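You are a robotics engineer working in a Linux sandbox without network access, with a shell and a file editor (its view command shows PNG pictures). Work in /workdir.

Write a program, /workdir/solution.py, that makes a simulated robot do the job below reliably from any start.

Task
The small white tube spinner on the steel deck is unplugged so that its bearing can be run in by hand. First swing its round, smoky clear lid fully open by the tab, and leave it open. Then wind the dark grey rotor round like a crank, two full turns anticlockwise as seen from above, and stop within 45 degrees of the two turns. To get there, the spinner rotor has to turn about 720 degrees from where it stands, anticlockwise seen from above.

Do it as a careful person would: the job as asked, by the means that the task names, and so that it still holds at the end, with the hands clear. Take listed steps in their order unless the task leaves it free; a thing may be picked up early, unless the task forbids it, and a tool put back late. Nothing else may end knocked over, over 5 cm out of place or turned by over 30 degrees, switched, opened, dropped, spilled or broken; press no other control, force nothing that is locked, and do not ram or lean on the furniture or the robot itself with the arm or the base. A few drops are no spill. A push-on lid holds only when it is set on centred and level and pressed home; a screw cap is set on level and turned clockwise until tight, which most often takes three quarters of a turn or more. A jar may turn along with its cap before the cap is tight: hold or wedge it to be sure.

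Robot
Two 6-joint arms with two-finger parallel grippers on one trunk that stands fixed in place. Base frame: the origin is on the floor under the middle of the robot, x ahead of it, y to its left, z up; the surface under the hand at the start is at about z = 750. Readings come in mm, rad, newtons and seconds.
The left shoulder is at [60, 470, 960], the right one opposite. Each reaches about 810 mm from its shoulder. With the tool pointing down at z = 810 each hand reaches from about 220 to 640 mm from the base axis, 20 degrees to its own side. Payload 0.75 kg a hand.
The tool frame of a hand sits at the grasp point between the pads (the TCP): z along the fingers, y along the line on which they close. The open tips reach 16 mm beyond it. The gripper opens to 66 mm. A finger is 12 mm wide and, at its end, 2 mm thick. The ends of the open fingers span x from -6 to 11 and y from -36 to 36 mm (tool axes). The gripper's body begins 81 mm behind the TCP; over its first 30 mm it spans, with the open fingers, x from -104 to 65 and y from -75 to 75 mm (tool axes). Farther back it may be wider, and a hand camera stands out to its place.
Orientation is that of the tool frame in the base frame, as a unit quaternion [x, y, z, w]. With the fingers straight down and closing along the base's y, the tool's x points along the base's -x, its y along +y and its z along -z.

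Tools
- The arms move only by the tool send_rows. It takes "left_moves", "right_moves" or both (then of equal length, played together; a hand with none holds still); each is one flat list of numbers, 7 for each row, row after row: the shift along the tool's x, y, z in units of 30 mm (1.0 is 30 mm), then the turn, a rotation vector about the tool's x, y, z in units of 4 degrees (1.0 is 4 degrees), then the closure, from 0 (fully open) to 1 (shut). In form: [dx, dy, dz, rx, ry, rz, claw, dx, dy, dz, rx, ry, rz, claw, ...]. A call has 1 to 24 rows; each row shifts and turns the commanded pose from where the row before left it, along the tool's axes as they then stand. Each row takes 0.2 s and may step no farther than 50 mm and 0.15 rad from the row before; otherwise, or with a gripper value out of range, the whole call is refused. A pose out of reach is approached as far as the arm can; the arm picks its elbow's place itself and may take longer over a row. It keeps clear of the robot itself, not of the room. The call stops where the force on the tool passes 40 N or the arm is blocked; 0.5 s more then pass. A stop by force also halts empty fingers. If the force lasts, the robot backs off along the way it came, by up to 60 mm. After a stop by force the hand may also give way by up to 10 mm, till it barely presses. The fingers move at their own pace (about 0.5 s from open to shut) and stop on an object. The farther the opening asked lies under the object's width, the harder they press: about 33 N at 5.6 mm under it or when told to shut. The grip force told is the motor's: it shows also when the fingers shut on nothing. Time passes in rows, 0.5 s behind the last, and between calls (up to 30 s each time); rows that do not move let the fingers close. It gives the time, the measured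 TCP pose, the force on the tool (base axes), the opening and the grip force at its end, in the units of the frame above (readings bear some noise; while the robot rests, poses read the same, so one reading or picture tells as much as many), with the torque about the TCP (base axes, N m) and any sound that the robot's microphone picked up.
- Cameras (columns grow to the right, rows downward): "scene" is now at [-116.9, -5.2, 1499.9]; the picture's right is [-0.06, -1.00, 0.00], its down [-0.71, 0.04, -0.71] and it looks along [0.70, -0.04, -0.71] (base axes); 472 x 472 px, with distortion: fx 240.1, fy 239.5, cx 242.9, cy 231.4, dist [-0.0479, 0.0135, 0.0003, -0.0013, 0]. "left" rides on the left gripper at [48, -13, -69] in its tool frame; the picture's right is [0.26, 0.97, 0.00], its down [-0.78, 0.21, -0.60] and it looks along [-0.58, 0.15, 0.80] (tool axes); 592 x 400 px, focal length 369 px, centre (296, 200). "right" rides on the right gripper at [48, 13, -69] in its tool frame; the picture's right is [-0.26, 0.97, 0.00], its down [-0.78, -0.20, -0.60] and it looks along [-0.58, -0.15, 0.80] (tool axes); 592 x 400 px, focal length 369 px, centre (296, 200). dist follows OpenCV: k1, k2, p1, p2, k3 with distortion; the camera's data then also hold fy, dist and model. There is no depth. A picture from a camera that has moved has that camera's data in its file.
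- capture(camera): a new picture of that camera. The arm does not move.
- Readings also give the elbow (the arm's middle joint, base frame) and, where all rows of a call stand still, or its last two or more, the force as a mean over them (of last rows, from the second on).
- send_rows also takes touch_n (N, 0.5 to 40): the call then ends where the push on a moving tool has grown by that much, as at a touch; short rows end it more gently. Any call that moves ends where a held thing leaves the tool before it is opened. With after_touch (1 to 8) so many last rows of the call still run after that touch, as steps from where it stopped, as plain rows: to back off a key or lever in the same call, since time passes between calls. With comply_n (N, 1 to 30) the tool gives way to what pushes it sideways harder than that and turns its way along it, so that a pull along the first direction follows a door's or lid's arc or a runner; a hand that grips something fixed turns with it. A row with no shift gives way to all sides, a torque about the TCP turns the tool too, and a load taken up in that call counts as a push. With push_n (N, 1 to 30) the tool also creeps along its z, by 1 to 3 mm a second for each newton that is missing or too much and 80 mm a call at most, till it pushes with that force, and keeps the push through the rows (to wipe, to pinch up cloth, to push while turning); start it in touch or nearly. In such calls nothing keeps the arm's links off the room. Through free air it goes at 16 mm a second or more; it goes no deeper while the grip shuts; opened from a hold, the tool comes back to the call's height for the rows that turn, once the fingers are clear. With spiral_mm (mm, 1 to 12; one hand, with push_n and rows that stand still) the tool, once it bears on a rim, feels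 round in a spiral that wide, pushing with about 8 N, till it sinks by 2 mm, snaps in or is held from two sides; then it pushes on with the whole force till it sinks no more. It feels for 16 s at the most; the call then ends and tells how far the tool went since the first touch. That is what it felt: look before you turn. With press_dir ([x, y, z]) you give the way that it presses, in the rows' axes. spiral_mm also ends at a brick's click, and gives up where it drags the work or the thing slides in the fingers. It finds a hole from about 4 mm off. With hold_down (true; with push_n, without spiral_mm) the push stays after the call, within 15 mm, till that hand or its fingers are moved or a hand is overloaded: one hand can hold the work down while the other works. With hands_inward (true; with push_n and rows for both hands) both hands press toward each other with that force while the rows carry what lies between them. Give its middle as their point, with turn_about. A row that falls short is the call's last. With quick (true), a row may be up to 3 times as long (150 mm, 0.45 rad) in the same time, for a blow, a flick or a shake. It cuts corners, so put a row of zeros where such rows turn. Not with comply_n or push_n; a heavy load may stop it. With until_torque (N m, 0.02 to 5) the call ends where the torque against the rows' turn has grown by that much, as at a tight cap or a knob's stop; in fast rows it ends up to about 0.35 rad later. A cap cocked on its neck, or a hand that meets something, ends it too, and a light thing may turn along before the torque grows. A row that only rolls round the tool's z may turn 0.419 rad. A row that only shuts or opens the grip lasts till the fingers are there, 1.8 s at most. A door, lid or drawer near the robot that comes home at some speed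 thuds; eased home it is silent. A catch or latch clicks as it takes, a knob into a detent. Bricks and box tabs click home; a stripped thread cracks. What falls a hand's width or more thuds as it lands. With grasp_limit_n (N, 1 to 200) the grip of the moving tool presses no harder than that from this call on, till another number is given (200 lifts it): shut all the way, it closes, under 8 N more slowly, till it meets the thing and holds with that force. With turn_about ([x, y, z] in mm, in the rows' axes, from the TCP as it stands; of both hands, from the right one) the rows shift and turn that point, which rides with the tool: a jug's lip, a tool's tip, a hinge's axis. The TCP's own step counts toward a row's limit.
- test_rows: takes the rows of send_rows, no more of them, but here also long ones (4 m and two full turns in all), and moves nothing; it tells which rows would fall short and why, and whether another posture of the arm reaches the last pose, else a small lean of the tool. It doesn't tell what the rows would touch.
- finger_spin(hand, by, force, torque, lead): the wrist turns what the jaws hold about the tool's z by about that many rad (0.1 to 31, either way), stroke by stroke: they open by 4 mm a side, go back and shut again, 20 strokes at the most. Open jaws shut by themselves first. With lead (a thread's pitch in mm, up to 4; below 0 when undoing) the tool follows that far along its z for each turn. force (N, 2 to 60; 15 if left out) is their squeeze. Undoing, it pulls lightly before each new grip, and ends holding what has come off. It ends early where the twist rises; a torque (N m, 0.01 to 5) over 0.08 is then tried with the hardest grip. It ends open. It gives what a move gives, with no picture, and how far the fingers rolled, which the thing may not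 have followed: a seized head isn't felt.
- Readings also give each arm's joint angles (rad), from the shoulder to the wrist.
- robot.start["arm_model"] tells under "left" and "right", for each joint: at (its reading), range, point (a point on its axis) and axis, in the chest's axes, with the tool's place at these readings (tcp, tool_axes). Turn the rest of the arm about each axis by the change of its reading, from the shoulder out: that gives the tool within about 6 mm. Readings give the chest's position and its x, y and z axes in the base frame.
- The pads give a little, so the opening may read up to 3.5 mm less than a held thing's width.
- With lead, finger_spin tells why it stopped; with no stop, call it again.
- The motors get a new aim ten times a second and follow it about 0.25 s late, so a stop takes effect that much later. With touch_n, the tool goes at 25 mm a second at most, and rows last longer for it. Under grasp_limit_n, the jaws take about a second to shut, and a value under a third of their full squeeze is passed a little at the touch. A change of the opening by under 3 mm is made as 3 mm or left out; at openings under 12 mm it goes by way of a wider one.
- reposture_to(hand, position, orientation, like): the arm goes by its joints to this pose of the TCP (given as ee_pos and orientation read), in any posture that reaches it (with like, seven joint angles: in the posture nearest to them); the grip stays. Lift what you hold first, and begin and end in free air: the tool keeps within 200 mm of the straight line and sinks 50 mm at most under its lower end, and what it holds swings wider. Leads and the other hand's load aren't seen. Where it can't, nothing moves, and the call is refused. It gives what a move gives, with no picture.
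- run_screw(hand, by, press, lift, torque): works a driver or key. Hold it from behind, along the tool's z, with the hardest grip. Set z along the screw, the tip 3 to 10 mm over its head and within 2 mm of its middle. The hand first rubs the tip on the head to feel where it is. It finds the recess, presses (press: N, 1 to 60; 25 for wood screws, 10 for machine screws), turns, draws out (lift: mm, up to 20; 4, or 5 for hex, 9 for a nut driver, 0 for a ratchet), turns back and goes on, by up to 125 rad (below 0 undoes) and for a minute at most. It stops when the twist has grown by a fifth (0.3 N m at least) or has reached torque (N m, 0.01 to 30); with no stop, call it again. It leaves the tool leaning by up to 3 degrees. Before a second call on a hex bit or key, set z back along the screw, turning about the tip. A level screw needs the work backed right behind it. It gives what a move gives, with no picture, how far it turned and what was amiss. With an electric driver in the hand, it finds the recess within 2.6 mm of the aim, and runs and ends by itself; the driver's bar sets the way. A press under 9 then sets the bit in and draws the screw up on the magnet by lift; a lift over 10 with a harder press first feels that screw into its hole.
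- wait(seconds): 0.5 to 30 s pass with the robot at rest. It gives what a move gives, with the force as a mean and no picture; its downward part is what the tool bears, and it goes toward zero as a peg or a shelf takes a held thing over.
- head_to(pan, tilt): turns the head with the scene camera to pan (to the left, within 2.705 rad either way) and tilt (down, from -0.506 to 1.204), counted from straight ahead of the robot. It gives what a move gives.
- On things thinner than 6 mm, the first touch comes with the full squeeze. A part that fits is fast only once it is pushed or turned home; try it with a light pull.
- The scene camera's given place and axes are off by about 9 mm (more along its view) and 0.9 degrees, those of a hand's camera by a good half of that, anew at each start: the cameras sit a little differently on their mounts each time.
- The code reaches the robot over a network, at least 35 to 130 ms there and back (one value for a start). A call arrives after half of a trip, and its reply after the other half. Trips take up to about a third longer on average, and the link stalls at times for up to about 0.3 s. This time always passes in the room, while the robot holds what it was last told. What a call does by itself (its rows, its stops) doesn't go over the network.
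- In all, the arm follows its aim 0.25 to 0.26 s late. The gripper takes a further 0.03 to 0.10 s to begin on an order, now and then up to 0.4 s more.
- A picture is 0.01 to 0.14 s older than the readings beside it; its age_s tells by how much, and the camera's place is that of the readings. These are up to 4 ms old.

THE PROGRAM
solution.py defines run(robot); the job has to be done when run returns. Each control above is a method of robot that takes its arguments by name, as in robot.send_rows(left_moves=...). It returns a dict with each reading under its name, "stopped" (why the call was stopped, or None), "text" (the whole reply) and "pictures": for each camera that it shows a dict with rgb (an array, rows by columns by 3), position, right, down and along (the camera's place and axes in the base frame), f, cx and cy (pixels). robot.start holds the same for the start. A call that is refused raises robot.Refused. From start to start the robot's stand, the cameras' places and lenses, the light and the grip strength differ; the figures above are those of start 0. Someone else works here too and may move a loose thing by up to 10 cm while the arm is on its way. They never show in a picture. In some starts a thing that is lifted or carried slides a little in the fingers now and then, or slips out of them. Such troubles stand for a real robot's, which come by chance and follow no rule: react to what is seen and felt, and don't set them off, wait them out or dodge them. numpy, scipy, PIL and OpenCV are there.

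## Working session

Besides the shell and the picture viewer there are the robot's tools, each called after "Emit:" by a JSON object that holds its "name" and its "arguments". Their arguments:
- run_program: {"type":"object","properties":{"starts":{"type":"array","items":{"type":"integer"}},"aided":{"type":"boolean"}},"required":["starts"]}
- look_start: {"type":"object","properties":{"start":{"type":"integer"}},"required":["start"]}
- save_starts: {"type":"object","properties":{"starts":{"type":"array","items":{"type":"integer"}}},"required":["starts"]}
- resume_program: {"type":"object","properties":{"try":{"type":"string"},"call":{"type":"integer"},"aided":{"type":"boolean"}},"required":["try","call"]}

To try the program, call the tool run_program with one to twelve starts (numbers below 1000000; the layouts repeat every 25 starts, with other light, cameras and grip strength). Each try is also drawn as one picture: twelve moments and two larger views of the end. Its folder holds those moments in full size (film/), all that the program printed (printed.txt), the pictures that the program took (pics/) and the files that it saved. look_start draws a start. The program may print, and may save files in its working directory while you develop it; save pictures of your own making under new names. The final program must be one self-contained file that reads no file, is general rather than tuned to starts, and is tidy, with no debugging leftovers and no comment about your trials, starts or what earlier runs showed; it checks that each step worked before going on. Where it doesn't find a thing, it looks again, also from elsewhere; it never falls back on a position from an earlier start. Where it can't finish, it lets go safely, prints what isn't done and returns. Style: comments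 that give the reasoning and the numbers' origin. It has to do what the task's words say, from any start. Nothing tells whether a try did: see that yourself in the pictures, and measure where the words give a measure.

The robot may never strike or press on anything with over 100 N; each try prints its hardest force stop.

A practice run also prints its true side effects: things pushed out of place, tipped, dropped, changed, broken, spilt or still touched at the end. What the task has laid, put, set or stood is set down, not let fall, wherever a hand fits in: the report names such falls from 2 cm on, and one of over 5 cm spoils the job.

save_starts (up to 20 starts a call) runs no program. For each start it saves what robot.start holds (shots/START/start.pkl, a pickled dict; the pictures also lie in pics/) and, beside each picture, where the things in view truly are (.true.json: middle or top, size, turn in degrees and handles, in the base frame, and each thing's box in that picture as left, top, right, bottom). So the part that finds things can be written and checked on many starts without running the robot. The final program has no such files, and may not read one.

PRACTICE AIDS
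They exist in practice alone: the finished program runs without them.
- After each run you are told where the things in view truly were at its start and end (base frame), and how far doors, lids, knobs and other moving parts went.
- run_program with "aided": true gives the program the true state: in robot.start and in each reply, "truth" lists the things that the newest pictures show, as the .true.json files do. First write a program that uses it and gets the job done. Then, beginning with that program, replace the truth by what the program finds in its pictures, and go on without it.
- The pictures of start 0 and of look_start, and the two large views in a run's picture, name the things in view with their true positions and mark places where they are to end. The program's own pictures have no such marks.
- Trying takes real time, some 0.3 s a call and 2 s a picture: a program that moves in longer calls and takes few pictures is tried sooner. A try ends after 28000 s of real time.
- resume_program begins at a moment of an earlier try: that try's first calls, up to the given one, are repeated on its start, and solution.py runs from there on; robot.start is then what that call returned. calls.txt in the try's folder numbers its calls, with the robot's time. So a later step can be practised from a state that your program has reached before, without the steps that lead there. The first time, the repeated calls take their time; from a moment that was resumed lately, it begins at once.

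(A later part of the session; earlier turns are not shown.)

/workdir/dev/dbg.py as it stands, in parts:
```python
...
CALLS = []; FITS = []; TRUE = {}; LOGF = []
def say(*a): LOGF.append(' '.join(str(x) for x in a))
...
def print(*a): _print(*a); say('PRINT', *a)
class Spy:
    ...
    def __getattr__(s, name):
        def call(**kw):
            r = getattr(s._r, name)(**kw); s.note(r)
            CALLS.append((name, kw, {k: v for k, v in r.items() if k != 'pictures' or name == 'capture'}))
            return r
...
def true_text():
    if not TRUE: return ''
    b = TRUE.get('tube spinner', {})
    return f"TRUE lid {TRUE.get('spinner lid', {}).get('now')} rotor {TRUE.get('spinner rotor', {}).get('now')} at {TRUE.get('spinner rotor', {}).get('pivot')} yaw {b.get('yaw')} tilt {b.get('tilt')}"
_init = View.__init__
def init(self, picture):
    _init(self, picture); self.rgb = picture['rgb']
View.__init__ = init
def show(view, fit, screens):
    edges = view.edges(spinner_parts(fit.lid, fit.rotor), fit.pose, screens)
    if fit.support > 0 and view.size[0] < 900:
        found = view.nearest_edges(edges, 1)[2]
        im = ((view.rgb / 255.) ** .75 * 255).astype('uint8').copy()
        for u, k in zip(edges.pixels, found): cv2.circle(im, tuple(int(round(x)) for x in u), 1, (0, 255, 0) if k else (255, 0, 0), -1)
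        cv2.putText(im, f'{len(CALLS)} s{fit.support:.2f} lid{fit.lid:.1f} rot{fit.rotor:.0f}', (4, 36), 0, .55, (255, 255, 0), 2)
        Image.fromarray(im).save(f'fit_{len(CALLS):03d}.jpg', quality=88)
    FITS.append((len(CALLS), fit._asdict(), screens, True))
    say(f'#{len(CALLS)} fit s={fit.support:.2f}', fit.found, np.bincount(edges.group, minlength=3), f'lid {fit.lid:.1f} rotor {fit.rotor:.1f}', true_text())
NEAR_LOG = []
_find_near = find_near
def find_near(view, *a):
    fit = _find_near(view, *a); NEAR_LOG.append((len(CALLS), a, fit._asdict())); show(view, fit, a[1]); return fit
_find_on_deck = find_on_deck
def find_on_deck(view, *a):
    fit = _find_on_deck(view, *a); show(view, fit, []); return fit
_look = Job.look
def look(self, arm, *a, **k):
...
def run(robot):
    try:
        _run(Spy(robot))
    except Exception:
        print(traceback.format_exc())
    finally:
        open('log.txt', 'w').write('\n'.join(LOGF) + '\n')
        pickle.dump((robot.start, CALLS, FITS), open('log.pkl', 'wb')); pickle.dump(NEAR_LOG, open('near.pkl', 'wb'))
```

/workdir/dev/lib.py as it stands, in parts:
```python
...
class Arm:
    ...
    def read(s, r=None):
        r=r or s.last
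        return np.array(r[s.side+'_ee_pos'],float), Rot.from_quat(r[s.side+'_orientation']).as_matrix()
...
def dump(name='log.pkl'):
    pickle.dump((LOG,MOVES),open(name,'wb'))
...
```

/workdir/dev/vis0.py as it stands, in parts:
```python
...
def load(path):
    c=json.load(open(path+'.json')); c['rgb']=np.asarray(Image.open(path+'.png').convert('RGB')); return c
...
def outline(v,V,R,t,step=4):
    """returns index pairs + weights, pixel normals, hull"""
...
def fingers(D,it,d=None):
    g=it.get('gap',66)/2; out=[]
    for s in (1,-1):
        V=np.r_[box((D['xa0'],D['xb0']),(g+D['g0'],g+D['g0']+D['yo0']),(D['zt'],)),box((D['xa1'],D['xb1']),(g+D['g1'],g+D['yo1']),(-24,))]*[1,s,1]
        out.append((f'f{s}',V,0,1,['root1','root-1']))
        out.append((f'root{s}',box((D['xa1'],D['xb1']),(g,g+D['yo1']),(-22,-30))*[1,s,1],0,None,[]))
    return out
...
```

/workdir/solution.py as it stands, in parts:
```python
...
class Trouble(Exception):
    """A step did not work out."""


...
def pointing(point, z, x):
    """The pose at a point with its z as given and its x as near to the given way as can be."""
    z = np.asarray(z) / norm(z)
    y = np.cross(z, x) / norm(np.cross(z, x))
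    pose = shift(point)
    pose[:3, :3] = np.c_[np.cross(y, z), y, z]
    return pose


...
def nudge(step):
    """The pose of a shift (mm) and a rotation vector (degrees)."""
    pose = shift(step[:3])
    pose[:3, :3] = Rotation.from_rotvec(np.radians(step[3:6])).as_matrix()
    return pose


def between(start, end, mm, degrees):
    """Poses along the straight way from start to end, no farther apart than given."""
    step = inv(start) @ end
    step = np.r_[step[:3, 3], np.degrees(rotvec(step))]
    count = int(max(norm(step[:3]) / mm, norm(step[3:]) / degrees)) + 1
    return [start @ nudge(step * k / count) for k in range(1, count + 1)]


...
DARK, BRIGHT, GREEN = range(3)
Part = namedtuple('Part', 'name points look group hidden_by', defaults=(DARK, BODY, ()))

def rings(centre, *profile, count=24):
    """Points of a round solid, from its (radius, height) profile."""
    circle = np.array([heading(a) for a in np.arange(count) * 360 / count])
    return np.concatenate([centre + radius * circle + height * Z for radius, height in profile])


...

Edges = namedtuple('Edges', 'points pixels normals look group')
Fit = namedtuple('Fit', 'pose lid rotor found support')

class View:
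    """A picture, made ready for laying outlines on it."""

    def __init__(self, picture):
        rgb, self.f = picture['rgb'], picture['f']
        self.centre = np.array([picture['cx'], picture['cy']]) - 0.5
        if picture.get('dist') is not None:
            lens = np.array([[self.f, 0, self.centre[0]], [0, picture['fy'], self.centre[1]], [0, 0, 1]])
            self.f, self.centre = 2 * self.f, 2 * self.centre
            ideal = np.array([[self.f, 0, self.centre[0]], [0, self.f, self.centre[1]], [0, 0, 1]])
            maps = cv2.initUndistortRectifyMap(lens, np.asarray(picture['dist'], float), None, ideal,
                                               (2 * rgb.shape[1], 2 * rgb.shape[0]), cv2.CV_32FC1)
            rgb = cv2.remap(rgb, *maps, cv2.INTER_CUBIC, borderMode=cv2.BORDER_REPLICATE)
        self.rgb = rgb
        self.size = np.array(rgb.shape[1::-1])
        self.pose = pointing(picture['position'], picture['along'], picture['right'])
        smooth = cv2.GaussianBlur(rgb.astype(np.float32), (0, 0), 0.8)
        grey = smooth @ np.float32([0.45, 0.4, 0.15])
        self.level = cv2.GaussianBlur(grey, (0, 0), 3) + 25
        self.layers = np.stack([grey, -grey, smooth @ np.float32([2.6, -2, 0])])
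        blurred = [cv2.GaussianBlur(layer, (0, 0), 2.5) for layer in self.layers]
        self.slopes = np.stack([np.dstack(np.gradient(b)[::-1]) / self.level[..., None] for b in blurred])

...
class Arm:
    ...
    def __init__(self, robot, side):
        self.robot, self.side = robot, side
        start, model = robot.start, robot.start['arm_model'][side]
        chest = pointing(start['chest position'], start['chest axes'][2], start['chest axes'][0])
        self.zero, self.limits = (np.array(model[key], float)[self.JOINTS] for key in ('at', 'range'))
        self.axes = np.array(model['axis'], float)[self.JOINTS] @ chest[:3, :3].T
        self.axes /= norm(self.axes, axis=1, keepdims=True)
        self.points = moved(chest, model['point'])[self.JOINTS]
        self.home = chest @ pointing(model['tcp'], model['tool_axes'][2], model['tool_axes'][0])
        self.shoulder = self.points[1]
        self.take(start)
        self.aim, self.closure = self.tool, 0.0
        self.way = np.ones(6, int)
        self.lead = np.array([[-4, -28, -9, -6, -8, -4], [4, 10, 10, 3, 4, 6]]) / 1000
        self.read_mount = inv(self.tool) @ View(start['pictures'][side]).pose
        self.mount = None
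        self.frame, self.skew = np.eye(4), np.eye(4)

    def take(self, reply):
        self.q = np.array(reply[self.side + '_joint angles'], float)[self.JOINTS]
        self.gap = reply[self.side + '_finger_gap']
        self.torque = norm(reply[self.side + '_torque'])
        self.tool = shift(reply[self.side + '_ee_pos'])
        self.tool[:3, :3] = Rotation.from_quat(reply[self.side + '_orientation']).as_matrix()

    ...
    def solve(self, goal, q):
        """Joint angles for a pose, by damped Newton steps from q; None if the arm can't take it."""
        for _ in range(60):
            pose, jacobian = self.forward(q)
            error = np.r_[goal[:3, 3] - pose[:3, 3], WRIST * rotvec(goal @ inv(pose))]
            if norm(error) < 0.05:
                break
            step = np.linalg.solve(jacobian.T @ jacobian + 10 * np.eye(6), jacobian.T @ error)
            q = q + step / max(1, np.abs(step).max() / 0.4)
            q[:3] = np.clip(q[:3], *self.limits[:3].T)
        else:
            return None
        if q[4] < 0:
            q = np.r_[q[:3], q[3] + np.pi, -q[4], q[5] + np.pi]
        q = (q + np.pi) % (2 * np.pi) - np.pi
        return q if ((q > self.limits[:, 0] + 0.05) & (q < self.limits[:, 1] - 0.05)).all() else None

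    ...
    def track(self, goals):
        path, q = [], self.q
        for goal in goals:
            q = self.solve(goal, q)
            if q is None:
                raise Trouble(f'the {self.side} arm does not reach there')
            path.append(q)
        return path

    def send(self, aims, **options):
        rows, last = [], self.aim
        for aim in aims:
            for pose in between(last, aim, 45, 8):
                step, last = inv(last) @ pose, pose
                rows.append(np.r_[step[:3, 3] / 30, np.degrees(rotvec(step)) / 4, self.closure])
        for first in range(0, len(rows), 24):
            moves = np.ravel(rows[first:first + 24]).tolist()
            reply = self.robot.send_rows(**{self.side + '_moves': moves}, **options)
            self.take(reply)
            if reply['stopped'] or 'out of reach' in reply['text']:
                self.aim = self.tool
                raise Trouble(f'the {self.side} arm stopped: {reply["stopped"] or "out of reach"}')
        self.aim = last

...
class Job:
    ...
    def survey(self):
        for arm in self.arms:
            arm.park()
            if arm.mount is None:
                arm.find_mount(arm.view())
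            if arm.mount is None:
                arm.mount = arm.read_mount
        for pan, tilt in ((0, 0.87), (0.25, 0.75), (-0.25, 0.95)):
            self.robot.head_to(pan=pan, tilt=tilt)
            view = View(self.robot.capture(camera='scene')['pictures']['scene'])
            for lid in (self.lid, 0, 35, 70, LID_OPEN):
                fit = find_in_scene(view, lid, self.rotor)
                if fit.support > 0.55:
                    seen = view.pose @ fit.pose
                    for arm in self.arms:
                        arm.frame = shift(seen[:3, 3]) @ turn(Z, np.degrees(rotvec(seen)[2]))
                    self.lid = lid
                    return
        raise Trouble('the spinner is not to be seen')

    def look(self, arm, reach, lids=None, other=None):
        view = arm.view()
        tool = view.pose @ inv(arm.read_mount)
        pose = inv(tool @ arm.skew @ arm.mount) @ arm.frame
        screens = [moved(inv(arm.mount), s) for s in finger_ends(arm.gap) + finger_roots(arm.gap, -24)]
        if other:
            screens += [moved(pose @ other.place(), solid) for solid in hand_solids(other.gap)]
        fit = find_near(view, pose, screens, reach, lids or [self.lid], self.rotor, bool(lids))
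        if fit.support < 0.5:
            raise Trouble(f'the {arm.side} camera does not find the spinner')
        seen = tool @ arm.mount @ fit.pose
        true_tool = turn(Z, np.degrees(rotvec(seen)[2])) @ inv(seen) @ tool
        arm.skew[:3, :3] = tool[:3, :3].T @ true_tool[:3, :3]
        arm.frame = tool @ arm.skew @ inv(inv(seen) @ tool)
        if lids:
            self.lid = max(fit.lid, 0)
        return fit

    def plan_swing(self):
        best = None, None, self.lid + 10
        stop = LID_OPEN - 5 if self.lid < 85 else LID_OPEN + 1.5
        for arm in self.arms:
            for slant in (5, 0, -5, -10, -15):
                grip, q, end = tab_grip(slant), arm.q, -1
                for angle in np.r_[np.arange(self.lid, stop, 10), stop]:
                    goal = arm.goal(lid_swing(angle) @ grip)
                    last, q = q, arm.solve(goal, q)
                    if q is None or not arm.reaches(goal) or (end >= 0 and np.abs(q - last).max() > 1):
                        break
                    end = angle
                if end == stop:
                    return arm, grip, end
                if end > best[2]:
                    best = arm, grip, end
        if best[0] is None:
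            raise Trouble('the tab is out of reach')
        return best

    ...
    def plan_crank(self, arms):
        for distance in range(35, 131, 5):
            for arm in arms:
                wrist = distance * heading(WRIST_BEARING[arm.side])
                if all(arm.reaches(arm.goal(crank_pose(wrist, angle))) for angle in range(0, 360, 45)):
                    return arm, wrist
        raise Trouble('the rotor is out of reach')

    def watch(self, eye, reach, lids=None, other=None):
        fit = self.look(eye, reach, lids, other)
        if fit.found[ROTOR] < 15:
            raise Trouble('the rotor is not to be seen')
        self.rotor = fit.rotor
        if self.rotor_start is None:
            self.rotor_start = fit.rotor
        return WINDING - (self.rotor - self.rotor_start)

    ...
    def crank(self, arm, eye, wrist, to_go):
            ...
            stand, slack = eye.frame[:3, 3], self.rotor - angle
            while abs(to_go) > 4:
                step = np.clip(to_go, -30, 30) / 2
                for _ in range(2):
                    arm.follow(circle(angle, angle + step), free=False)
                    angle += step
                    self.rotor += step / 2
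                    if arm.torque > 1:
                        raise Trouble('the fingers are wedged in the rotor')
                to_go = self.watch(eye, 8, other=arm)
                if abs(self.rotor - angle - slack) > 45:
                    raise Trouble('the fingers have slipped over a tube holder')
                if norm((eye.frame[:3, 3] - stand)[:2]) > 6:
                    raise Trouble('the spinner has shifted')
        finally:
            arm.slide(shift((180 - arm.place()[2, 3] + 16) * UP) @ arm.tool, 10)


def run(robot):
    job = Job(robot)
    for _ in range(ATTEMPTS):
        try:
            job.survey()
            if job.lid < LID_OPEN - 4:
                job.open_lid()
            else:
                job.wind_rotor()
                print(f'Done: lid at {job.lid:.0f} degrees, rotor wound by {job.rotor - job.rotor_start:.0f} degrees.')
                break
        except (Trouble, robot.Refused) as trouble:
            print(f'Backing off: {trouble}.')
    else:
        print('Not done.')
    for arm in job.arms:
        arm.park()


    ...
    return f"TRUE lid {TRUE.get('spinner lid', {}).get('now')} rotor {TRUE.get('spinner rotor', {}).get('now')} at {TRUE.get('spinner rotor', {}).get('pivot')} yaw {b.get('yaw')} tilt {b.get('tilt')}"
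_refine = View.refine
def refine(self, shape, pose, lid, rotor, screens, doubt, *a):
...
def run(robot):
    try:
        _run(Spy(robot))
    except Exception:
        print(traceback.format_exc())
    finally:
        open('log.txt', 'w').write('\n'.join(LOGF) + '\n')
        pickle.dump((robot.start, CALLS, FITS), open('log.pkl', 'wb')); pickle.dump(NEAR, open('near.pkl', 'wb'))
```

```bash
cd /workdir/dev && cp main.py v1/main_009.py && cat > main.py <<'EOF'
"""Swing the tube spinner's lid open by its tab, then crank its rotor two turns anticlockwise.

The spinner is found by laying the outlines of its parts on the edges in a picture: roughly with the head's camera,
then closely with the camera of the hand that is to act, which cancels most of that arm's reading error. One hand
pinches the tab and leads it round the hinge. Then one hand sets its shut fingers between two of the rotor's tube
holders and walks them round, while the other hand's camera counts how far the rotor has truly turned.

Lengths are in mm and angles in degrees, joint angles in rad. Poses are 4 x 4 matrices. The spinner's frame lies
where the rotor's axis meets the top of the housing, with z up and y from the tab to the hinge.
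"""
from collections import namedtuple

import cv2
import numpy as np
from numpy.linalg import inv, norm
from scipy.ndimage import map_coordinates
from scipy.spatial.transform import Rotation

X, Y, Z = np.eye(3)


class Trouble(Exception):
    """A step did not work out."""


# ------------------------------------------------------------------------------------------------------------ poses

def shift(point):
    pose = np.eye(4)
    pose[:3, 3] = point
    return pose


def turn(axis, degrees, about=(0, 0, 0)):
    pose = np.eye(4)
    pose[:3, :3] = Rotation.from_rotvec(np.radians(degrees) * np.asarray(axis)).as_matrix()
    return shift(about) @ pose @ shift(-np.asarray(about))


def pointing(point, z, x):
    """The pose at a point with its z as given and its x as near to the given way as can be."""
    z = np.asarray(z) / norm(z)
    y = np.cross(z, x) / norm(np.cross(z, x))
    pose = shift(point)
    pose[:3, :3] = np.c_[np.cross(y, z), y, z]
    return pose


def moved(pose, points):
    return np.asarray(points) @ pose[:3, :3].T + pose[:3, 3]


def rotvec(pose):
    return Rotation.from_matrix(pose[:3, :3]).as_rotvec()


def levelled(pose):
    """The pose without its tilt."""
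    return shift(pose[:3, 3]) @ turn(Z, np.degrees(rotvec(pose)[2]))


def nudge(step):
    """The pose of a shift (mm) and a rotation vector (degrees)."""
    pose = shift(step[:3])
    pose[:3, :3] = Rotation.from_rotvec(np.radians(step[3:6])).as_matrix()
    return pose


def between(start, end, mm, degrees):
    """Poses along the straight way from start to end, no farther apart than given."""
    step = inv(start) @ end
    step = np.r_[step[:3, 3], np.degrees(rotvec(step))]
    count = int(max(norm(step[:3]) / mm, norm(step[3:]) / degrees)) + 1
    return [start @ nudge(step * k / count) for k in range(1, count + 1)]


def heading(degrees):
    return np.array([np.cos(np.radians(degrees)), np.sin(np.radians(degrees)), 0])


def grid(*axes):
    """All combinations of the values, one in each row."""
    return np.stack(np.meshgrid(*axes), -1).reshape(-1, len(axes)).astype(float)


def span(limit, step):
    return np.arange(-limit, limit + step / 2, step)


# ----------------------------------------------------------------------------------------------------------- shapes
# The spinner's and the fingers' sizes are measured from camera pictures of them, to about a millimetre.

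HINGE = np.array([0, 68, 4.0])          # a point on the hinge's axis, which runs along x
LID_OPEN = 105                          # the hinge's stop
LID_RADIUS = 65
TOP_HEIGHT = 750 + 62                   # the deck's given height, and the housing's
HOLDER_CIRCLE, HOLDER_TOP = 33, 42      # four tube holders stand on the rotor, a quarter turn apart
FINGER_TIP = np.array([3.4, 0, 16])     # the middle of the shut fingers' end, in the tool frame
OPEN_GAP = 66

# A part is a convex solid. Its group tells what it moves with, its look how it stands out from what is behind it.
BODY, LID, ROTOR = range(3)
DARK, BRIGHT, GREEN = range(3)
Part = namedtuple('Part', 'name points look group hidden_by', defaults=(DARK, BODY, ()))


def rings(centre, *profile, count=24):
    """Points of a round solid, from its (radius, height) profile."""
    circle = np.array([heading(a) for a in np.arange(count) * 360 / count])
    return np.concatenate([centre + radius * circle + height * Z for radius, height in profile])


def lid_swing(angle):
    return turn(-X, angle, HINGE)


def spinner_parts(lid, rotor):
    """The parts with clear outlines. The white housing's rounded edges fade into the deck, so it is left out."""
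    bare = lid > 60  # from here on the lid no longer dims the rotor
    solid = ('rotor',) if bare else ('lid',)
    # Of the smoky wall it is the inner face that shows as an edge, 2 mm inside LID_RADIUS.
    shell = rings(0, (63.4, 1), (62.8, 67.1), (61.4, 69.1), (59.5, 71.3), (36, 75.7), (1, 76.8), count=48)
    tab = grid((-15.4, 15.4), (-81.6, -63.1), (56.5, 62.6))
    parts = [
        Part('display', grid((-52.6, 8.9), (-106.9, -89), (0.3,)), GREEN, BODY, solid + ('tab', 'button')),
        Part('button', rings((40, -98, 0), (9, 3.1), (9, 9), (8, 10)), GREEN, BODY, solid + ('tab',)),
        Part('hinge', grid((-24.8, 24.8), (65.8, 73.2), (0, 8.5)), DARK, BODY, ('rotor', 'lid')),
        Part('lid', moved(lid_swing(lid), shell), DARK, LID, ('tab', 'hinge', 'rotor')),
        Part('tab', moved(lid_swing(lid), tab), DARK, LID)]
    if bare:
        parts += [Part('rotor', rings(0, (46.7, 2.9), (46.7, 7.6), count=48), DARK, BODY, ('rotor',)),
                  Part('hub', rings(0, (9, 31.7)), BRIGHT)]
        for quarter in range(4):
            foot = HOLDER_CIRCLE * heading(rotor + 90 * quarter)
            parts += [Part('rotor', rings(foot, (10.1, 7.6), (10.1, HOLDER_TOP)), DARK, ROTOR, ('rotor',)),
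                      Part('hole', rings(foot, (7.2, HOLDER_TOP)), DARK, ROTOR)]
    return parts


def finger_ends(gap):
    """The last 40 mm of both fingers, in the tool frame."""
    g = gap / 2
    end = np.r_[grid((-1.5, 8.3), (g - 0.4, g + 1.6), (16,)), grid((-15.4, 16.6), (g + 3.3, g + 18.3), (-24,))]
    return [end, end * (1, -1, 1)]


def finger_roots(gap):
    """The rest of the fingers as far as the hand's own camera sees them, drawn a little large."""
    g = gap / 2
    root = np.r_[grid((-15.4, 16.6), (g, g + 18.3), (-22,)), grid((-24, 22), (g + 5, g + 29), (-48,))]
    return [root, root * (1, -1, 1)]


def hand_solids(gap):
    """A hand as the other hand sees it: fingers, body, bracket (both from the gripper's data) and camera."""
    g = gap / 2
    finger = np.r_[finger_ends(gap)[0], grid((-28, 26), (g, g + 42), (-81,))]
    return [finger, finger * (1, -1, 1), grid((-35, 35), (-75, 75), (-81, -200)),
            grid((-104, 65), (-25, 25), (-81, -130)), grid((33, 68), (-28, 28), (-55, -90))]


# ----------------------------------------------------------------------------------------------------------- seeing
# Poses here are in the camera's frame. Screens are convex solids in that frame that hide what lies behind them.

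Edges = namedtuple('Edges', 'points pixels normals look group')
# found: the outline points of each group that lie on an edge; support: their share of all that should show.
Fit = namedtuple('Fit', 'pose lid rotor found support')


class View:
    """A picture, made ready for laying outlines on it."""

    def __init__(self, picture):
        rgb, self.f = picture['rgb'], picture['f']
        self.centre = np.array([picture['cx'], picture['cy']]) - 0.5
        if picture.get('dist') is not None:
            # The head's picture is straightened, and doubled in size since the spinner is small in it.
            lens = np.array([[self.f, 0, self.centre[0]], [0, picture['fy'], self.centre[1]], [0, 0, 1]])
            self.f, self.centre = 2 * self.f, 2 * self.centre
            ideal = np.array([[self.f, 0, self.centre[0]], [0, self.f, self.centre[1]], [0, 0, 1]])
            maps = cv2.initUndistortRectifyMap(lens, np.asarray(picture['dist'], float), None, ideal,
                                               (2 * rgb.shape[1], 2 * rgb.shape[0]), cv2.CV_32FC1)
            rgb = cv2.remap(rgb, *maps, cv2.INTER_CUBIC, borderMode=cv2.BORDER_REPLICATE)
        self.size = np.array(rgb.shape[1::-1])
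        self.pose = pointing(picture['position'], picture['along'], picture['right'])
        smooth = cv2.GaussianBlur(rgb.astype(np.float32), (0, 0), 0.8)
        grey = smooth @ np.float32([0.45, 0.4, 0.15])  # little blue, so that the bluish lid comes out dark
        # One layer for each look; it rises on the way out of such a part. Slopes are taken as a share of the
        # local brightness, so the light doesn't matter; the 25 keeps the grain in dark places from counting.
        self.layers = np.stack([grey, -grey, smooth @ np.float32([2.6, -2, 0])])
        self.level = cv2.GaussianBlur(grey, (0, 0), 3) + 25
        blurred = [cv2.GaussianBlur(layer, (0, 0), 2.5) for layer in self.layers]
        self.slopes = np.stack([np.dstack(np.gradient(b)[::-1]) / self.level[..., None] for b in blurred])

    def pixels(self, points):
        return points[..., :2] / np.maximum(points[..., 2:], 5) * self.f + self.centre

    def hull(self, points):
        """Outline of a convex solid: its corners' indices, and each side's length, outward normal and offset."""
        pixels = self.pixels(points)
        corners = cv2.convexHull(pixels.astype(np.float32), returnPoints=False)[:, 0]
        sides = np.roll(pixels[corners], -1, 0) - pixels[corners]
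        lengths = norm(sides, axis=1) + 1e-9
        normals = np.c_[sides[:, 1], -sides[:, 0]] / lengths[:, None]
        return corners, lengths, normals, (normals * pixels[corners]).sum(1)

    def edges(self, parts, pose, screens):
        """Points some 4 px apart on those outlines of the parts that nothing hides."""
        def outside(hull, pixels, margin):
            return (pixels @ hull[2].T - hull[3]).max(1) > margin

        hulls = [self.hull(moved(pose, part.points)) for part in parts]
        screens = [self.hull(screen) for screen in screens]
        pieces = []
        for part, (corners, lengths, normals, _) in zip(parts, hulls):
            count = int(np.clip(lengths.sum() / 4, 16, 250))
            along = (np.arange(count) + 0.5) * lengths.sum() / count
            side = np.searchsorted(np.cumsum(lengths), along)
            share = (np.cumsum(lengths)[side] - along) / lengths[side]
            ends = part.points[corners]
            points = ends[side] * share[:, None] + np.roll(ends, -1, 0)[side] * (1 - share[:, None])
            pixels = self.pixels(moved(pose, points))
            shown = ((pixels > 3) & (pixels < self.size - 4)).all(1)
            for other, hull in zip(parts, hulls):
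                if other is not part and other.name in part.hidden_by:
                    shown &= outside(hull, pixels, 2)
            for screen in screens:
                shown &= outside(screen, pixels, 4)
            pieces.append([a[shown] for a in (points, pixels, normals[side], np.full(count, part.look),
                                              np.full(count, part.group))])
        return Edges(*map(np.concatenate, zip(*pieces)))

    def search(self, parts, pose, screens, shifts):
        """Try the shifts; give the score and the pose at which the outlines lie best on edges."""
        edges = self.edges(parts, pose, screens)
        if len(edges.points) < 30:
            return 0, pose
        edges = Edges(*(a[::len(a) // 160 + 1] for a in edges))
        pixels = np.rint(self.pixels(np.float32(moved(pose, edges.points)) + np.float32(shifts)[:, None]))
        column, row = np.moveaxis(np.clip(pixels, 0, self.size - 1).astype(int), -1, 0)
        slope = (self.slopes[edges.look, row, column] * edges.normals).sum(-1)
        # From 3 % a pixel on, all edges count about the same: a few hard ones can't outvote a whole soft outline.
        scores = (np.tanh(slope / 0.03) * ((pixels >= 0) & (pixels < self.size)).all(-1)).mean(1)
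        return scores.max(), shift(shifts[scores.argmax()]) @ pose

    def nearest_edges(self, edges, sigma):
        """For each outline point: the offset of the edges within about sigma px, its weight, and if one is there."""
        steps = span(np.ceil(2.5 * sigma) + 2, 1)
        column, row = np.moveaxis(edges.pixels[:, None] + edges.normals[:, None] * steps[:, None], -1, 0)
        layer = np.broadcast_to(edges.look[:, None], row.shape)
        profile = map_coordinates(self.layers, [layer, row, column], order=1, mode='nearest')
        slope = (profile[:, 2:] - profile[:, :-2]) / 2
        before, here, after = slope[:, :-2], slope[:, 1:-1], slope[:, 2:]
        peak = (here > before) & (here >= after) & (here > 0)
        offset = steps[2:-2] + np.clip((before - after) / np.minimum(before - 2 * here + after, -1e-6) / 2, -0.5, 0.5)
        contrast = here / map_coordinates(self.level, [row, column], order=1, mode='nearest')[:, 2:-2]
        # A slope of 4 % a pixel stands clear of the grain; it gets half the full weight.
        weight = peak * contrast ** 2 / (contrast ** 2 + 0.04 ** 2) * np.exp(-(offset / sigma) ** 2 / 2)
        total = weight.sum(1)
        return (weight * offset).sum(1) / (total + 1e-9), total / (total + 0.3), weight.max(1) > 0.35

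    def refine(self, shape, pose, lid, rotor, screens, doubt, sigmas):
        """Pull the outlines onto the edges by least squares, looking less far for them in each round.

        doubt tells how far off the given state may be: in shift (3), turn (3), lid angle and rotor angle.
        """
        gone, stiffness = np.zeros(8), 1 / np.square(doubt)
        for sigma in sigmas:
            edges = self.edges(shape(lid, rotor), pose, screens)
            if len(edges.points) < 30:
                return Fit(pose, lid, rotor, np.zeros(3), 0)
            offset, weight, found = self.nearest_edges(edges, sigma)
            seen = moved(pose, edges.points)
            # pull: the pixels that a point moves along its normal for each mm along the shape's axes.
            pull = np.c_[edges.normals, -(edges.normals * seen[:, :2]).sum(1) / seen[:, 2]] * self.f / seen[:, 2:]
            pull = pull @ pose[:3, :3]
            twist = np.radians(np.cross(edges.points, pull))
            about_hinge = np.radians(np.cross(edges.points - HINGE, pull)) @ -X
            jacobian = np.c_[pull, twist, about_hinge * (edges.group == LID), twist @ Z * (edges.group == ROTOR)]
            weighted = jacobian.T * weight / (2 * sigma ** 2)
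            step = np.linalg.solve(weighted @ jacobian + np.diag(stiffness), weighted @ offset - stiffness * gone)
            gone += step
            pose, lid, rotor = pose @ nudge(step), lid + step[6], rotor + step[7]
        return Fit(pose, lid, rotor, np.bincount(edges.group[found], minlength=3), found.mean())


def best_fit(fits):
    return max(fits, key=lambda fit: fit.support)


def find_on_deck(view, lid, rotor):
    """Find the spinner wherever the hands could work on it, with its side to the robot within 40 degrees."""
    parts, camera = spinner_parts(lid, rotor), inv(view.pose)
    # The outlines are drawn anew for each 140 mm tile of the deck, and shifted about within it.
    shifts = grid(span(72, 4), span(72, 4), (0,)) @ camera[:3, :3].T
    tries = [view.search(parts, camera @ shift((x, y, TOP_HEIGHT)) @ turn(Z, yaw), [], shifts)
             for x, y, yaw in grid((330, 470, 610), span(280, 140), span(40, 10))]
    tries.sort(key=lambda t: -t[0])
    doubt = (20, 20, 2, 0.5, 0.5, 10, 2, 10)  # it stands level on the deck
    return best_fit(view.refine(spinner_parts, pose, lid, rotor, [], doubt, (4, 3, 2, 1.5, 1.5))
                    for _, pose in tries[:5])


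def find_near(view, pose, screens, reach, lids, rotor, lid_doubt):
    """Find the spinner within reach mm of a pose, with its lid near one of the given angles.

    The rotor looks the same after each quarter turn: of its angles, the one nearest to the given one is told.
    """
    shifts = grid(span(reach, 2), span(reach, 2), span(reach, 8))
    tries = [(*view.search(spinner_parts(lid, rotor), pose, screens, shifts), lid) for lid in lids]
    _, pose, lid = max(tries, key=lambda t: t[0])
    shifts = grid(span(4, 2), span(4, 2), (0,))
    tries = [(*view.search(spinner_parts(lid, a), pose, screens, shifts), a)
             for a in rotor + np.array(sorted(span(45, 5), key=abs))]
    _, pose, rotor = max(tries, key=lambda t: t[0])
    doubt = (20, 20, 20, 4, 4, 4, lid_doubt if lid > 5 else 0.5, 10)
    fit = view.refine(spinner_parts, pose, lid, rotor, screens, doubt, (8, 6, 5, 4, 3, 3, 2, 2, 1.5, 1, 1))
    # The clear lid has double edges that a fit can catch on, so it is shaken in depth and roll and settled again.
    return best_fit(view.refine(spinner_parts, shift(depth * Z) @ turn(Z, roll) @ fit.pose, fit.lid, fit.rotor,
                                screens, doubt, (4, 3, 2, 2, 1.5, 1, 1))
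                    for depth, roll in grid(span(6, 6), span(1.5, 1.5)))


# ----------------------------------------------------------------------------------------------------------- moving

WRIST = 200  # how far the wrist's centre lies behind the TCP, from the arm's model
REACH = 577  # from shoulder to wrist; the robot allows 587, the rest is kept for corrections


class Arm:
    """One arm. Its moves are planned by its joints, so that their friction can be allowed for."""

    JOINTS = [0, 1, 3, 4, 5, 6]  # of the seven readings, the third is no joint on this arm

    def __init__(self, robot, side):
        self.robot, self.side = robot, side
        start, model = robot.start, robot.start['arm_model'][side]
        chest = pointing(start['chest position'], start['chest axes'][2], start['chest axes'][0])
        self.zero, self.limits = (np.array(model[key], float)[self.JOINTS] for key in ('at', 'range'))
        self.axes = np.array(model['axis'], float)[self.JOINTS] @ chest[:3, :3].T
        self.axes /= norm(self.axes, axis=1, keepdims=True)
        self.points = moved(chest, model['point'])[self.JOINTS]
        self.home = chest @ pointing(model['tcp'], model['tool_axes'][2], model['tool_axes'][0])
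        self.shoulder = self.points[1]
        self.take(start)
        self.aim, self.closure = self.tool, 0.0
        # A joint comes to rest short of its aim, so it is aimed beyond by its lead: the first row when it turns
        # down, the second when up. These are usual shortfalls in the joint readings; free moves correct them.
        self.lead = np.array([[-4, -28, -9, -6, -8, -4], [4, 10, 10, 3, 4, 6]]) / 1000
        self.way = np.ones(6, int)
        # The camera's pose on the tool, as given and as found against the fingers.
        self.given_mount, self.mount = inv(self.tool) @ View(start['pictures'][side]).pose, None
        # The spinner's frame in this arm's readings, and the tool's true tilt against its reading.
        self.frame, self.skew = np.eye(4), np.eye(4)

    def take(self, reply):
        self.q = np.array(reply[self.side + '_joint angles'], float)[self.JOINTS]
        self.gap = reply[self.side + '_finger_gap']
        self.torque = norm(reply[self.side + '_torque'])
        self.tool = shift(reply[self.side + '_ee_pos'])
        self.tool[:3, :3] = Rotation.from_quat(reply[self.side + '_orientation']).as_matrix()

    def goal(self, pose):
        """What the tool has to read to stand at a pose in the spinner's frame."""
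        return self.frame @ pose @ inv(self.skew)

    def place(self):
        """The tool's pose in the spinner's frame."""
        return inv(self.frame) @ self.tool @ self.skew

    def forward(self, q):
        """The tool's pose at these joint angles, and its Jacobian, with turns counted as mm at the wrist."""
        pose, axes, points = np.eye(4), [], []
        for axis, point, angle in zip(self.axes, self.points, np.degrees(q - self.zero)):
            axes.append(pose[:3, :3] @ axis)
            points.append(moved(pose, point))
            pose = pose @ turn(axis, angle, point)
        pose = pose @ self.home
        return pose, np.c_[np.cross(axes, pose[:3, 3] - points), WRIST * np.array(axes)].T

    def solve(self, goal, q):
        """Joint angles for a pose, by damped Newton steps from q; None if the arm can't take it."""
        for _ in range(60):
            pose, jacobian = self.forward(q)
            error = np.r_[goal[:3, 3] - pose[:3, 3], WRIST * rotvec(goal @ inv(pose))]
            if norm(error) < 0.05:
                break
            step = np.linalg.solve(jacobian.T @ jacobian + 10 * np.eye(6), jacobian.T @ error)
            q = q + step / max(1, np.abs(step).max() / 0.4)
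            q[:3] = np.clip(q[:3], *self.limits[:3].T)
        else:
            return None
        if q[4] < 0:  # the same pose with the wrist bent as at the start, so that it never has to flip over
            q = np.r_[q[:3], q[3] + np.pi, -q[4], q[5] + np.pi]
        q = (q + np.pi) % (2 * np.pi) - np.pi
        return q if ((q > self.limits[:, 0] + 0.05) & (q < self.limits[:, 1] - 0.05)).all() else None

    def reaches(self, goal):
        return norm(moved(goal, -WRIST * Z) - self.shoulder) < REACH

    def track(self, goals):
        """Joint angles for each of a run of poses."""
        path, q = [], self.q
        for goal in goals:
            q = self.solve(goal, q)
            if q is None:
                raise Trouble(f'the {self.side} arm does not reach there')
            path.append(q)
        return path

    def send(self, aims, **options):
        """Command a run of poses, in rows within the limits of 50 mm, 0.15 rad and 24 a call."""
        rows, last = [], self.aim
        for aim in aims:
            for pose in between(last, aim, 45, 8):
                step, last = inv(last) @ pose, pose
                rows.append(np.r_[step[:3, 3] / 30, np.degrees(rotvec(step)) / 4, self.closure])
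        for first in range(0, len(rows), 24):
            moves = np.ravel(rows[first:first + 24]).tolist()
            reply = self.robot.send_rows(**{self.side + '_moves': moves}, **options)
            self.take(reply)
            if reply['stopped'] or 'out of reach' in reply['text']:
                self.aim = self.tool
                raise Trouble(f'the {self.side} arm stopped: {reply["stopped"] or "out of reach"}')
        self.aim = last

    def follow(self, path, free=True):
        """Move through joint angles. Only in free air is what is left over at the end due to friction alone."""
        aims, last = [], self.q
        for q in path:
            turning = np.abs(q - last) > 0.002  # twice the step of the joint readings
            self.way = np.where(turning, q > last, self.way)
            last = np.where(turning, q, last)
            aims.append(self.forward(q + self.lead[self.way, range(6)])[0])
        self.send(aims)
        if free:
            gains = np.array([0.5, 0.6, 0.4, 0.25, 0.25, 0.25])  # the wrist's shortfall scatters most
            self.lead[self.way, range(6)] += gains * np.clip(path[-1] - self.q, -0.02, 0.02)

    def slide(self, goal, mm=20, free=True):
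        """Move in a straight line, by so many mm a row."""
        self.follow(self.track(between(self.tool, goal, mm, 5)), free)

    def settle(self, goal):
        """Work off the last millimetres."""
        for _ in range(3):
            if norm(goal[:3, 3] - self.tool[:3, 3]) > 2:
                self.follow(self.track([goal]))

    def travel(self, goal):
        """Move evenly in all joints, 0.07 rad a row; for long ways above the things."""
        end = self.track([goal])[0]
        count = int(np.abs(end - self.q).max() / 0.07) + 1
        self.follow(np.linspace(self.q, end, count + 1)[1:])

    def park(self):
        """Rise above the open lid, whose tab stands 150 mm high, and go out of the head camera's way."""
        if self.tool[2, 3] < TOP_HEIGHT + 170:
            self.slide(shift((TOP_HEIGHT + 190 - self.tool[2, 3]) * Z) @ self.tool)
        self.closure = 0.0
        self.travel(pointing((280, 260 * np.sign(self.shoulder[1]), 1070), -Z, -X))

    def grip(self, gap, **options):
        self.closure = 1 - gap / OPEN_GAP
        self.send([self.aim], **options)

    def view(self):
        return View(self.robot.capture(camera=self.side)['pictures'][self.side])

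    def find_mount(self, view):
        """Find how the camera truly sits against the fingers, searching well beyond its told error."""
        parts = [Part('finger', end) for end in finger_ends(self.gap)]
        pose = inv(self.given_mount)
        screens = [moved(pose, root) for root in finger_roots(self.gap)]
        _, pose = view.search(parts, pose, screens, grid(span(16, 1), span(16, 1), span(32, 2)))
        screens = [moved(pose, root) for root in finger_roots(self.gap)]
        doubt = (5, 5, 5, 0.35, 0.35, 0.35, 1, 1)
        fit = view.refine(lambda *_: parts, pose, 0, 0, screens, doubt, (5, 4, 3, 2, 1, 1))
        if fit.support > 0.7:  # the black fingers show nearly all round when the fit is right
            self.mount = inv(fit.pose)


# ------------------------------------------------------------------------------------- where the hands have to be
# All in the spinner's frame; the robot is toward -x.

PINCH_GAP = 30  # leaves 12 mm on either side of the 6 mm tab
# Above and before the spinner's side, from where the hand's camera has the housing and all of the lid's arc in view.
LID_VIEW = pointing((-140, -50, 145), (0.85, -0.25, -0.4), (0, -1, 0.5))
# The cranking wrist stands toward the robot and away from the lid: the hand's 150 mm wide body then passes the lid
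# by 19 mm. Where the arm is too short for that, the wrist stands farther out on a bearing that keeps this room.
CRANK_WRIST = np.array([-60, -35, 0])
WRIST_BEARING = {'left': 180, 'right': 255}
RISE = np.array([-0.45, 0, 1])  # the way out of the rotor; going straight up would stretch the arm farther
# From the first of its bearings a hand sees most of the rotor past the other hand; the others are nearer to reach.
WATCH_BEARINGS = {'left': (145, 130), 'right': (278, 265, 250)}


def tab_grip(slant):
    """The tool on the shut lid's tab: level, from the robot's side, with one finger above and one below.

    The tab juts out by only 16 mm, so the fingers' flank, which widens at 19 degrees, is laid along the lid's wall.
    A slant toward the arm saves reach but leaves less of the tab to hold, so the room to the wall goes from 6 to 2 mm.
    """
    slope, room = np.radians(19 - slant), 5 + slant / 5
    corner = np.array([2, -(LID_RADIUS + room + 2 * np.sin(slope)) / np.cos(slope), 60])
    return pointing(corner, heading(slant), -Y) @ shift((1.5, 0, -FINGER_TIP[2]))


def crank_pose(wrist, angle, lift=0):
    """The tool with its shut fingers between two holders, leaning from a wrist that stays above one spot.

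    So the wrist joints do the circling, and not the shoulder and elbow with their greater friction. The tip goes
    10 mm below the holders' tops, and 5 mm outside their circle, where the tapering fingers have play. The hand
    leans, so the tip is set off and raised a little to keep that play at the height of the tops.
    """
    tip = (HOLDER_CIRCLE + 5) * heading(angle) - wrist / 19 + (HOLDER_TOP - 12 + norm(wrist) / 30) * Z
    along = (tip - wrist) * (1, 1, 0)
    along[2] = -np.sqrt((WRIST + FINGER_TIP[2]) ** 2 - along @ along)
    return pointing(tip + lift * RISE, along, wrist) @ shift(-FINGER_TIP)


def watch_camera(bearing):
    """A camera 320 mm from the rotor, clear of the cranking hand and low enough to see under it."""
    away = np.cos(np.radians(28)) * heading(bearing) + np.sin(np.radians(28)) * Z
    return pointing(30 * Z + 320 * away, -away, np.cross(Z, -away))


# ---------------------------------------------------------------------------------------------------------- the job

WINDING = 720
LID_ANGLES = list(np.linspace(0, LID_OPEN, 15))
LID_SEEN_OPEN = LID_OPEN - 3  # the cameras tell the lid's angle to about 2 degrees
# How far to search, in mm: after the head camera's rough fix, after a move of the hand, and after a short one.
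FAR, NEAR, CLOSE = 56, 32, 16
SETBACKS = 8


class Job:
    def __init__(self, robot):
        self.robot = robot
        self.arms = [Arm(robot, 'left'), Arm(robot, 'right')]
        for arm in self.arms:
            arm.find_mount(View(robot.start['pictures'][arm.side]))
        self.lid, self.lid_is_open = 0.0, False
        self.rotor, self.rotor_start = 0.0, None  # counted on through the turns
        self.done = False

    def to_go(self):
        return WINDING if self.rotor_start is None else WINDING - (self.rotor - self.rotor_start)

    def survey(self):
        """Clear the hands away and find the spinner afresh with the head's camera."""
        for arm in self.arms:
            arm.park()
            if arm.mount is None:
                arm.find_mount(arm.view())
            if arm.mount is None:
                arm.mount = arm.given_mount
        for pan, tilt in ((0, 0.87), (0.25, 0.75), (-0.25, 0.95)):  # the middle of the deck, then left and right
            self.robot.head_to(pan=pan, tilt=tilt)
            view = View(self.robot.capture(camera='scene')['pictures']['scene'])
            # A right fit has edges under some nine tenths of its outline, chance ones under two thirds at most.
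            fit = find_on_deck(view, self.lid, self.rotor)
            if fit.support < 0.8:
                fit = best_fit([fit] + [find_on_deck(view, lid, self.rotor) for lid in LID_ANGLES[::2]])
            if fit.support > 0.7:
                for arm in self.arms:
                    arm.frame, arm.skew = levelled(view.pose @ fit.pose), np.eye(4)
                self.lid = max(fit.lid, 0)
                return
        raise Trouble('the spinner is not to be seen')

    def look(self, arm, reach, lids=None, other=None):
        """Place an arm against the spinner by its own camera. With lids, angles to try, measure the lid too."""
        view = arm.view()
        tool = view.pose @ inv(arm.given_mount)
        pose = inv(tool @ arm.skew @ arm.mount) @ arm.frame
        screens = [moved(inv(arm.mount), solid) for solid in finger_ends(arm.gap) + finger_roots(arm.gap)]
        if other:
            screens += [moved(pose @ other.place(), solid) for solid in hand_solids(other.gap)]
        fit = find_near(view, pose, screens, reach, lids or [self.lid], self.rotor, 5 if lids else 0.5)
        if fit.support < 0.5:  # from close by, a third of the clear lid's outline is too faint to count
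            raise Trouble(f'the {arm.side} camera does not find the spinner')
        # The spinner stands level, so any tilt that it seems to have is the tool's own misreading.
        seen = tool @ arm.mount @ fit.pose
        place = inv(seen) @ tool
        arm.skew[:3, :3] = (inv(tool) @ levelled(seen) @ place)[:3, :3]
        arm.frame = tool @ arm.skew @ inv(place)
        if lids:
            self.lid = max(fit.lid, 0)
        return fit

    def plan_swing(self):
        """Choose the arm and grip that take the lid farthest; give them and the angle that they get to.

        A long swing gathers errors and would shove the loose spinner at the stop. So it ends 5 degrees short,
        and a short one, aimed anew, takes the lid to the stop and the hand just beyond.
        """
        stop = LID_OPEN - 5 if self.lid < LID_OPEN - 20 else LID_OPEN + 1.5
        best = None, None, self.lid + 10
        for arm in self.arms:
            for slant in (5, 0, -5, -10, -15):
                grip, q, end = tab_grip(slant), arm.q, -1
                for angle in np.r_[np.arange(self.lid, stop, 10), stop]:
                    goal = arm.goal(lid_swing(angle) @ grip)
                    last, q = q, arm.solve(goal, q)
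                    # A joint that leaps by a radian within 10 degrees of the arc is the wrist spinning round.
                    if q is None or not arm.reaches(goal) or (end >= 0 and np.abs(q - last).max() > 1):
                        break
                    end = angle
                if end == stop:
                    return arm, grip, end
                if end > best[2]:
                    best = arm, grip, end
        if best[0] is None:
            raise Trouble('the tab is out of reach')
        return best

    def open_lid(self):
        """Swing the lid to its stop, changing hands on the way if one does not reach all of the arc."""
        beside = None
        for _ in range(8):  # a look and a swing for each hand and the last short swing, with three to spare
            arm, grip, end = self.plan_swing()
            if arm is beside:
                self.swing(arm, grip, end)
                if end > LID_OPEN and self.lid > LID_SEEN_OPEN:
                    self.lid_is_open = True
                    return
            else:
                if beside:
                    beside.park()
                beside = arm
                arm.travel(arm.goal(LID_VIEW))
                self.look(arm, FAR, LID_ANGLES)
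        raise Trouble('the lid does not get to its stop')

    def swing(self, arm, grip, end):
        """Pinch the tab, lead it round the hinge to an angle, let go, and see where the lid has stayed."""
        # The reading's error changes with the posture, so the hand looks again at 100 and 45 mm from the tab.
        clear = -113  # the hand's x at 100 mm, where its fingers are well outside the lid
        if arm.place()[0, 3] < clear - 12:
            arm.slide(arm.goal(shift(20 * Z) @ lid_swing(self.lid) @ grip @ shift(-100 * Z)))
            self.look(arm, NEAR, [self.lid])
        try:
            arm.slide(arm.goal(lid_swing(self.lid) @ grip @ shift(-45 * Z)))
            self.look(arm, CLOSE)
            arm.grip(PINCH_GAP)
            goal = arm.goal(lid_swing(self.lid) @ grip)
            arm.slide(goal, 8)
            arm.settle(goal)
            arm.grip(0, grasp_limit_n=8)  # a light pinch lets the tab shift where the arc is a little off
            angles = np.linspace(self.lid, end, int(abs(end - self.lid) / 2.5) + 2)[1:]
            for first in range(0, len(angles), 6):
                if not 3 < arm.gap < 12:
                    raise Trouble('the 6 mm tab is not between the fingers')
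                part = angles[first:first + 6]
                arm.follow(arm.track([arm.goal(lid_swing(angle) @ grip) for angle in part]), free=False)
                self.lid = min(part[-1], LID_OPEN)
        finally:
            arm.grip(PINCH_GAP)
            arm.slide(arm.tool @ shift((clear - arm.place()[0, 3]) * Z), 12)
            arm.grip(OPEN_GAP)
        self.look(arm, NEAR, [self.lid - 15, self.lid - 7, self.lid])

    def watch(self, eye):
        """Bring a hand's camera to where it can follow the rotor, and inspect the spinner from there."""
        for bearing in WATCH_BEARINGS[eye.side]:
            goal = eye.goal(watch_camera(bearing) @ inv(eye.mount))
            if eye.reaches(goal) and eye.solve(goal, eye.q) is not None:
                eye.travel(goal)
                self.inspect(eye, FAR)
                return
        raise Trouble(f'the {eye.side} camera does not get a view of the rotor')

    def inspect(self, eye, reach):
        """With no hand in the way, check that the lid is fully open and read the rotor."""
        fit = self.look(eye, reach, [self.lid])
        if self.lid < LID_SEEN_OPEN:
            self.lid_is_open = False
            raise Trouble(f'the lid stands at {self.lid:.0f} degrees')
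        self.count(fit)

    def count(self, fit):
        if fit.found[ROTOR] < 20:  # less than the outline of one holder
            raise Trouble('the rotor is not to be seen')
        self.rotor = fit.rotor
        if self.rotor_start is None:
            self.rotor_start = fit.rotor

    def plan_crank(self, arms):
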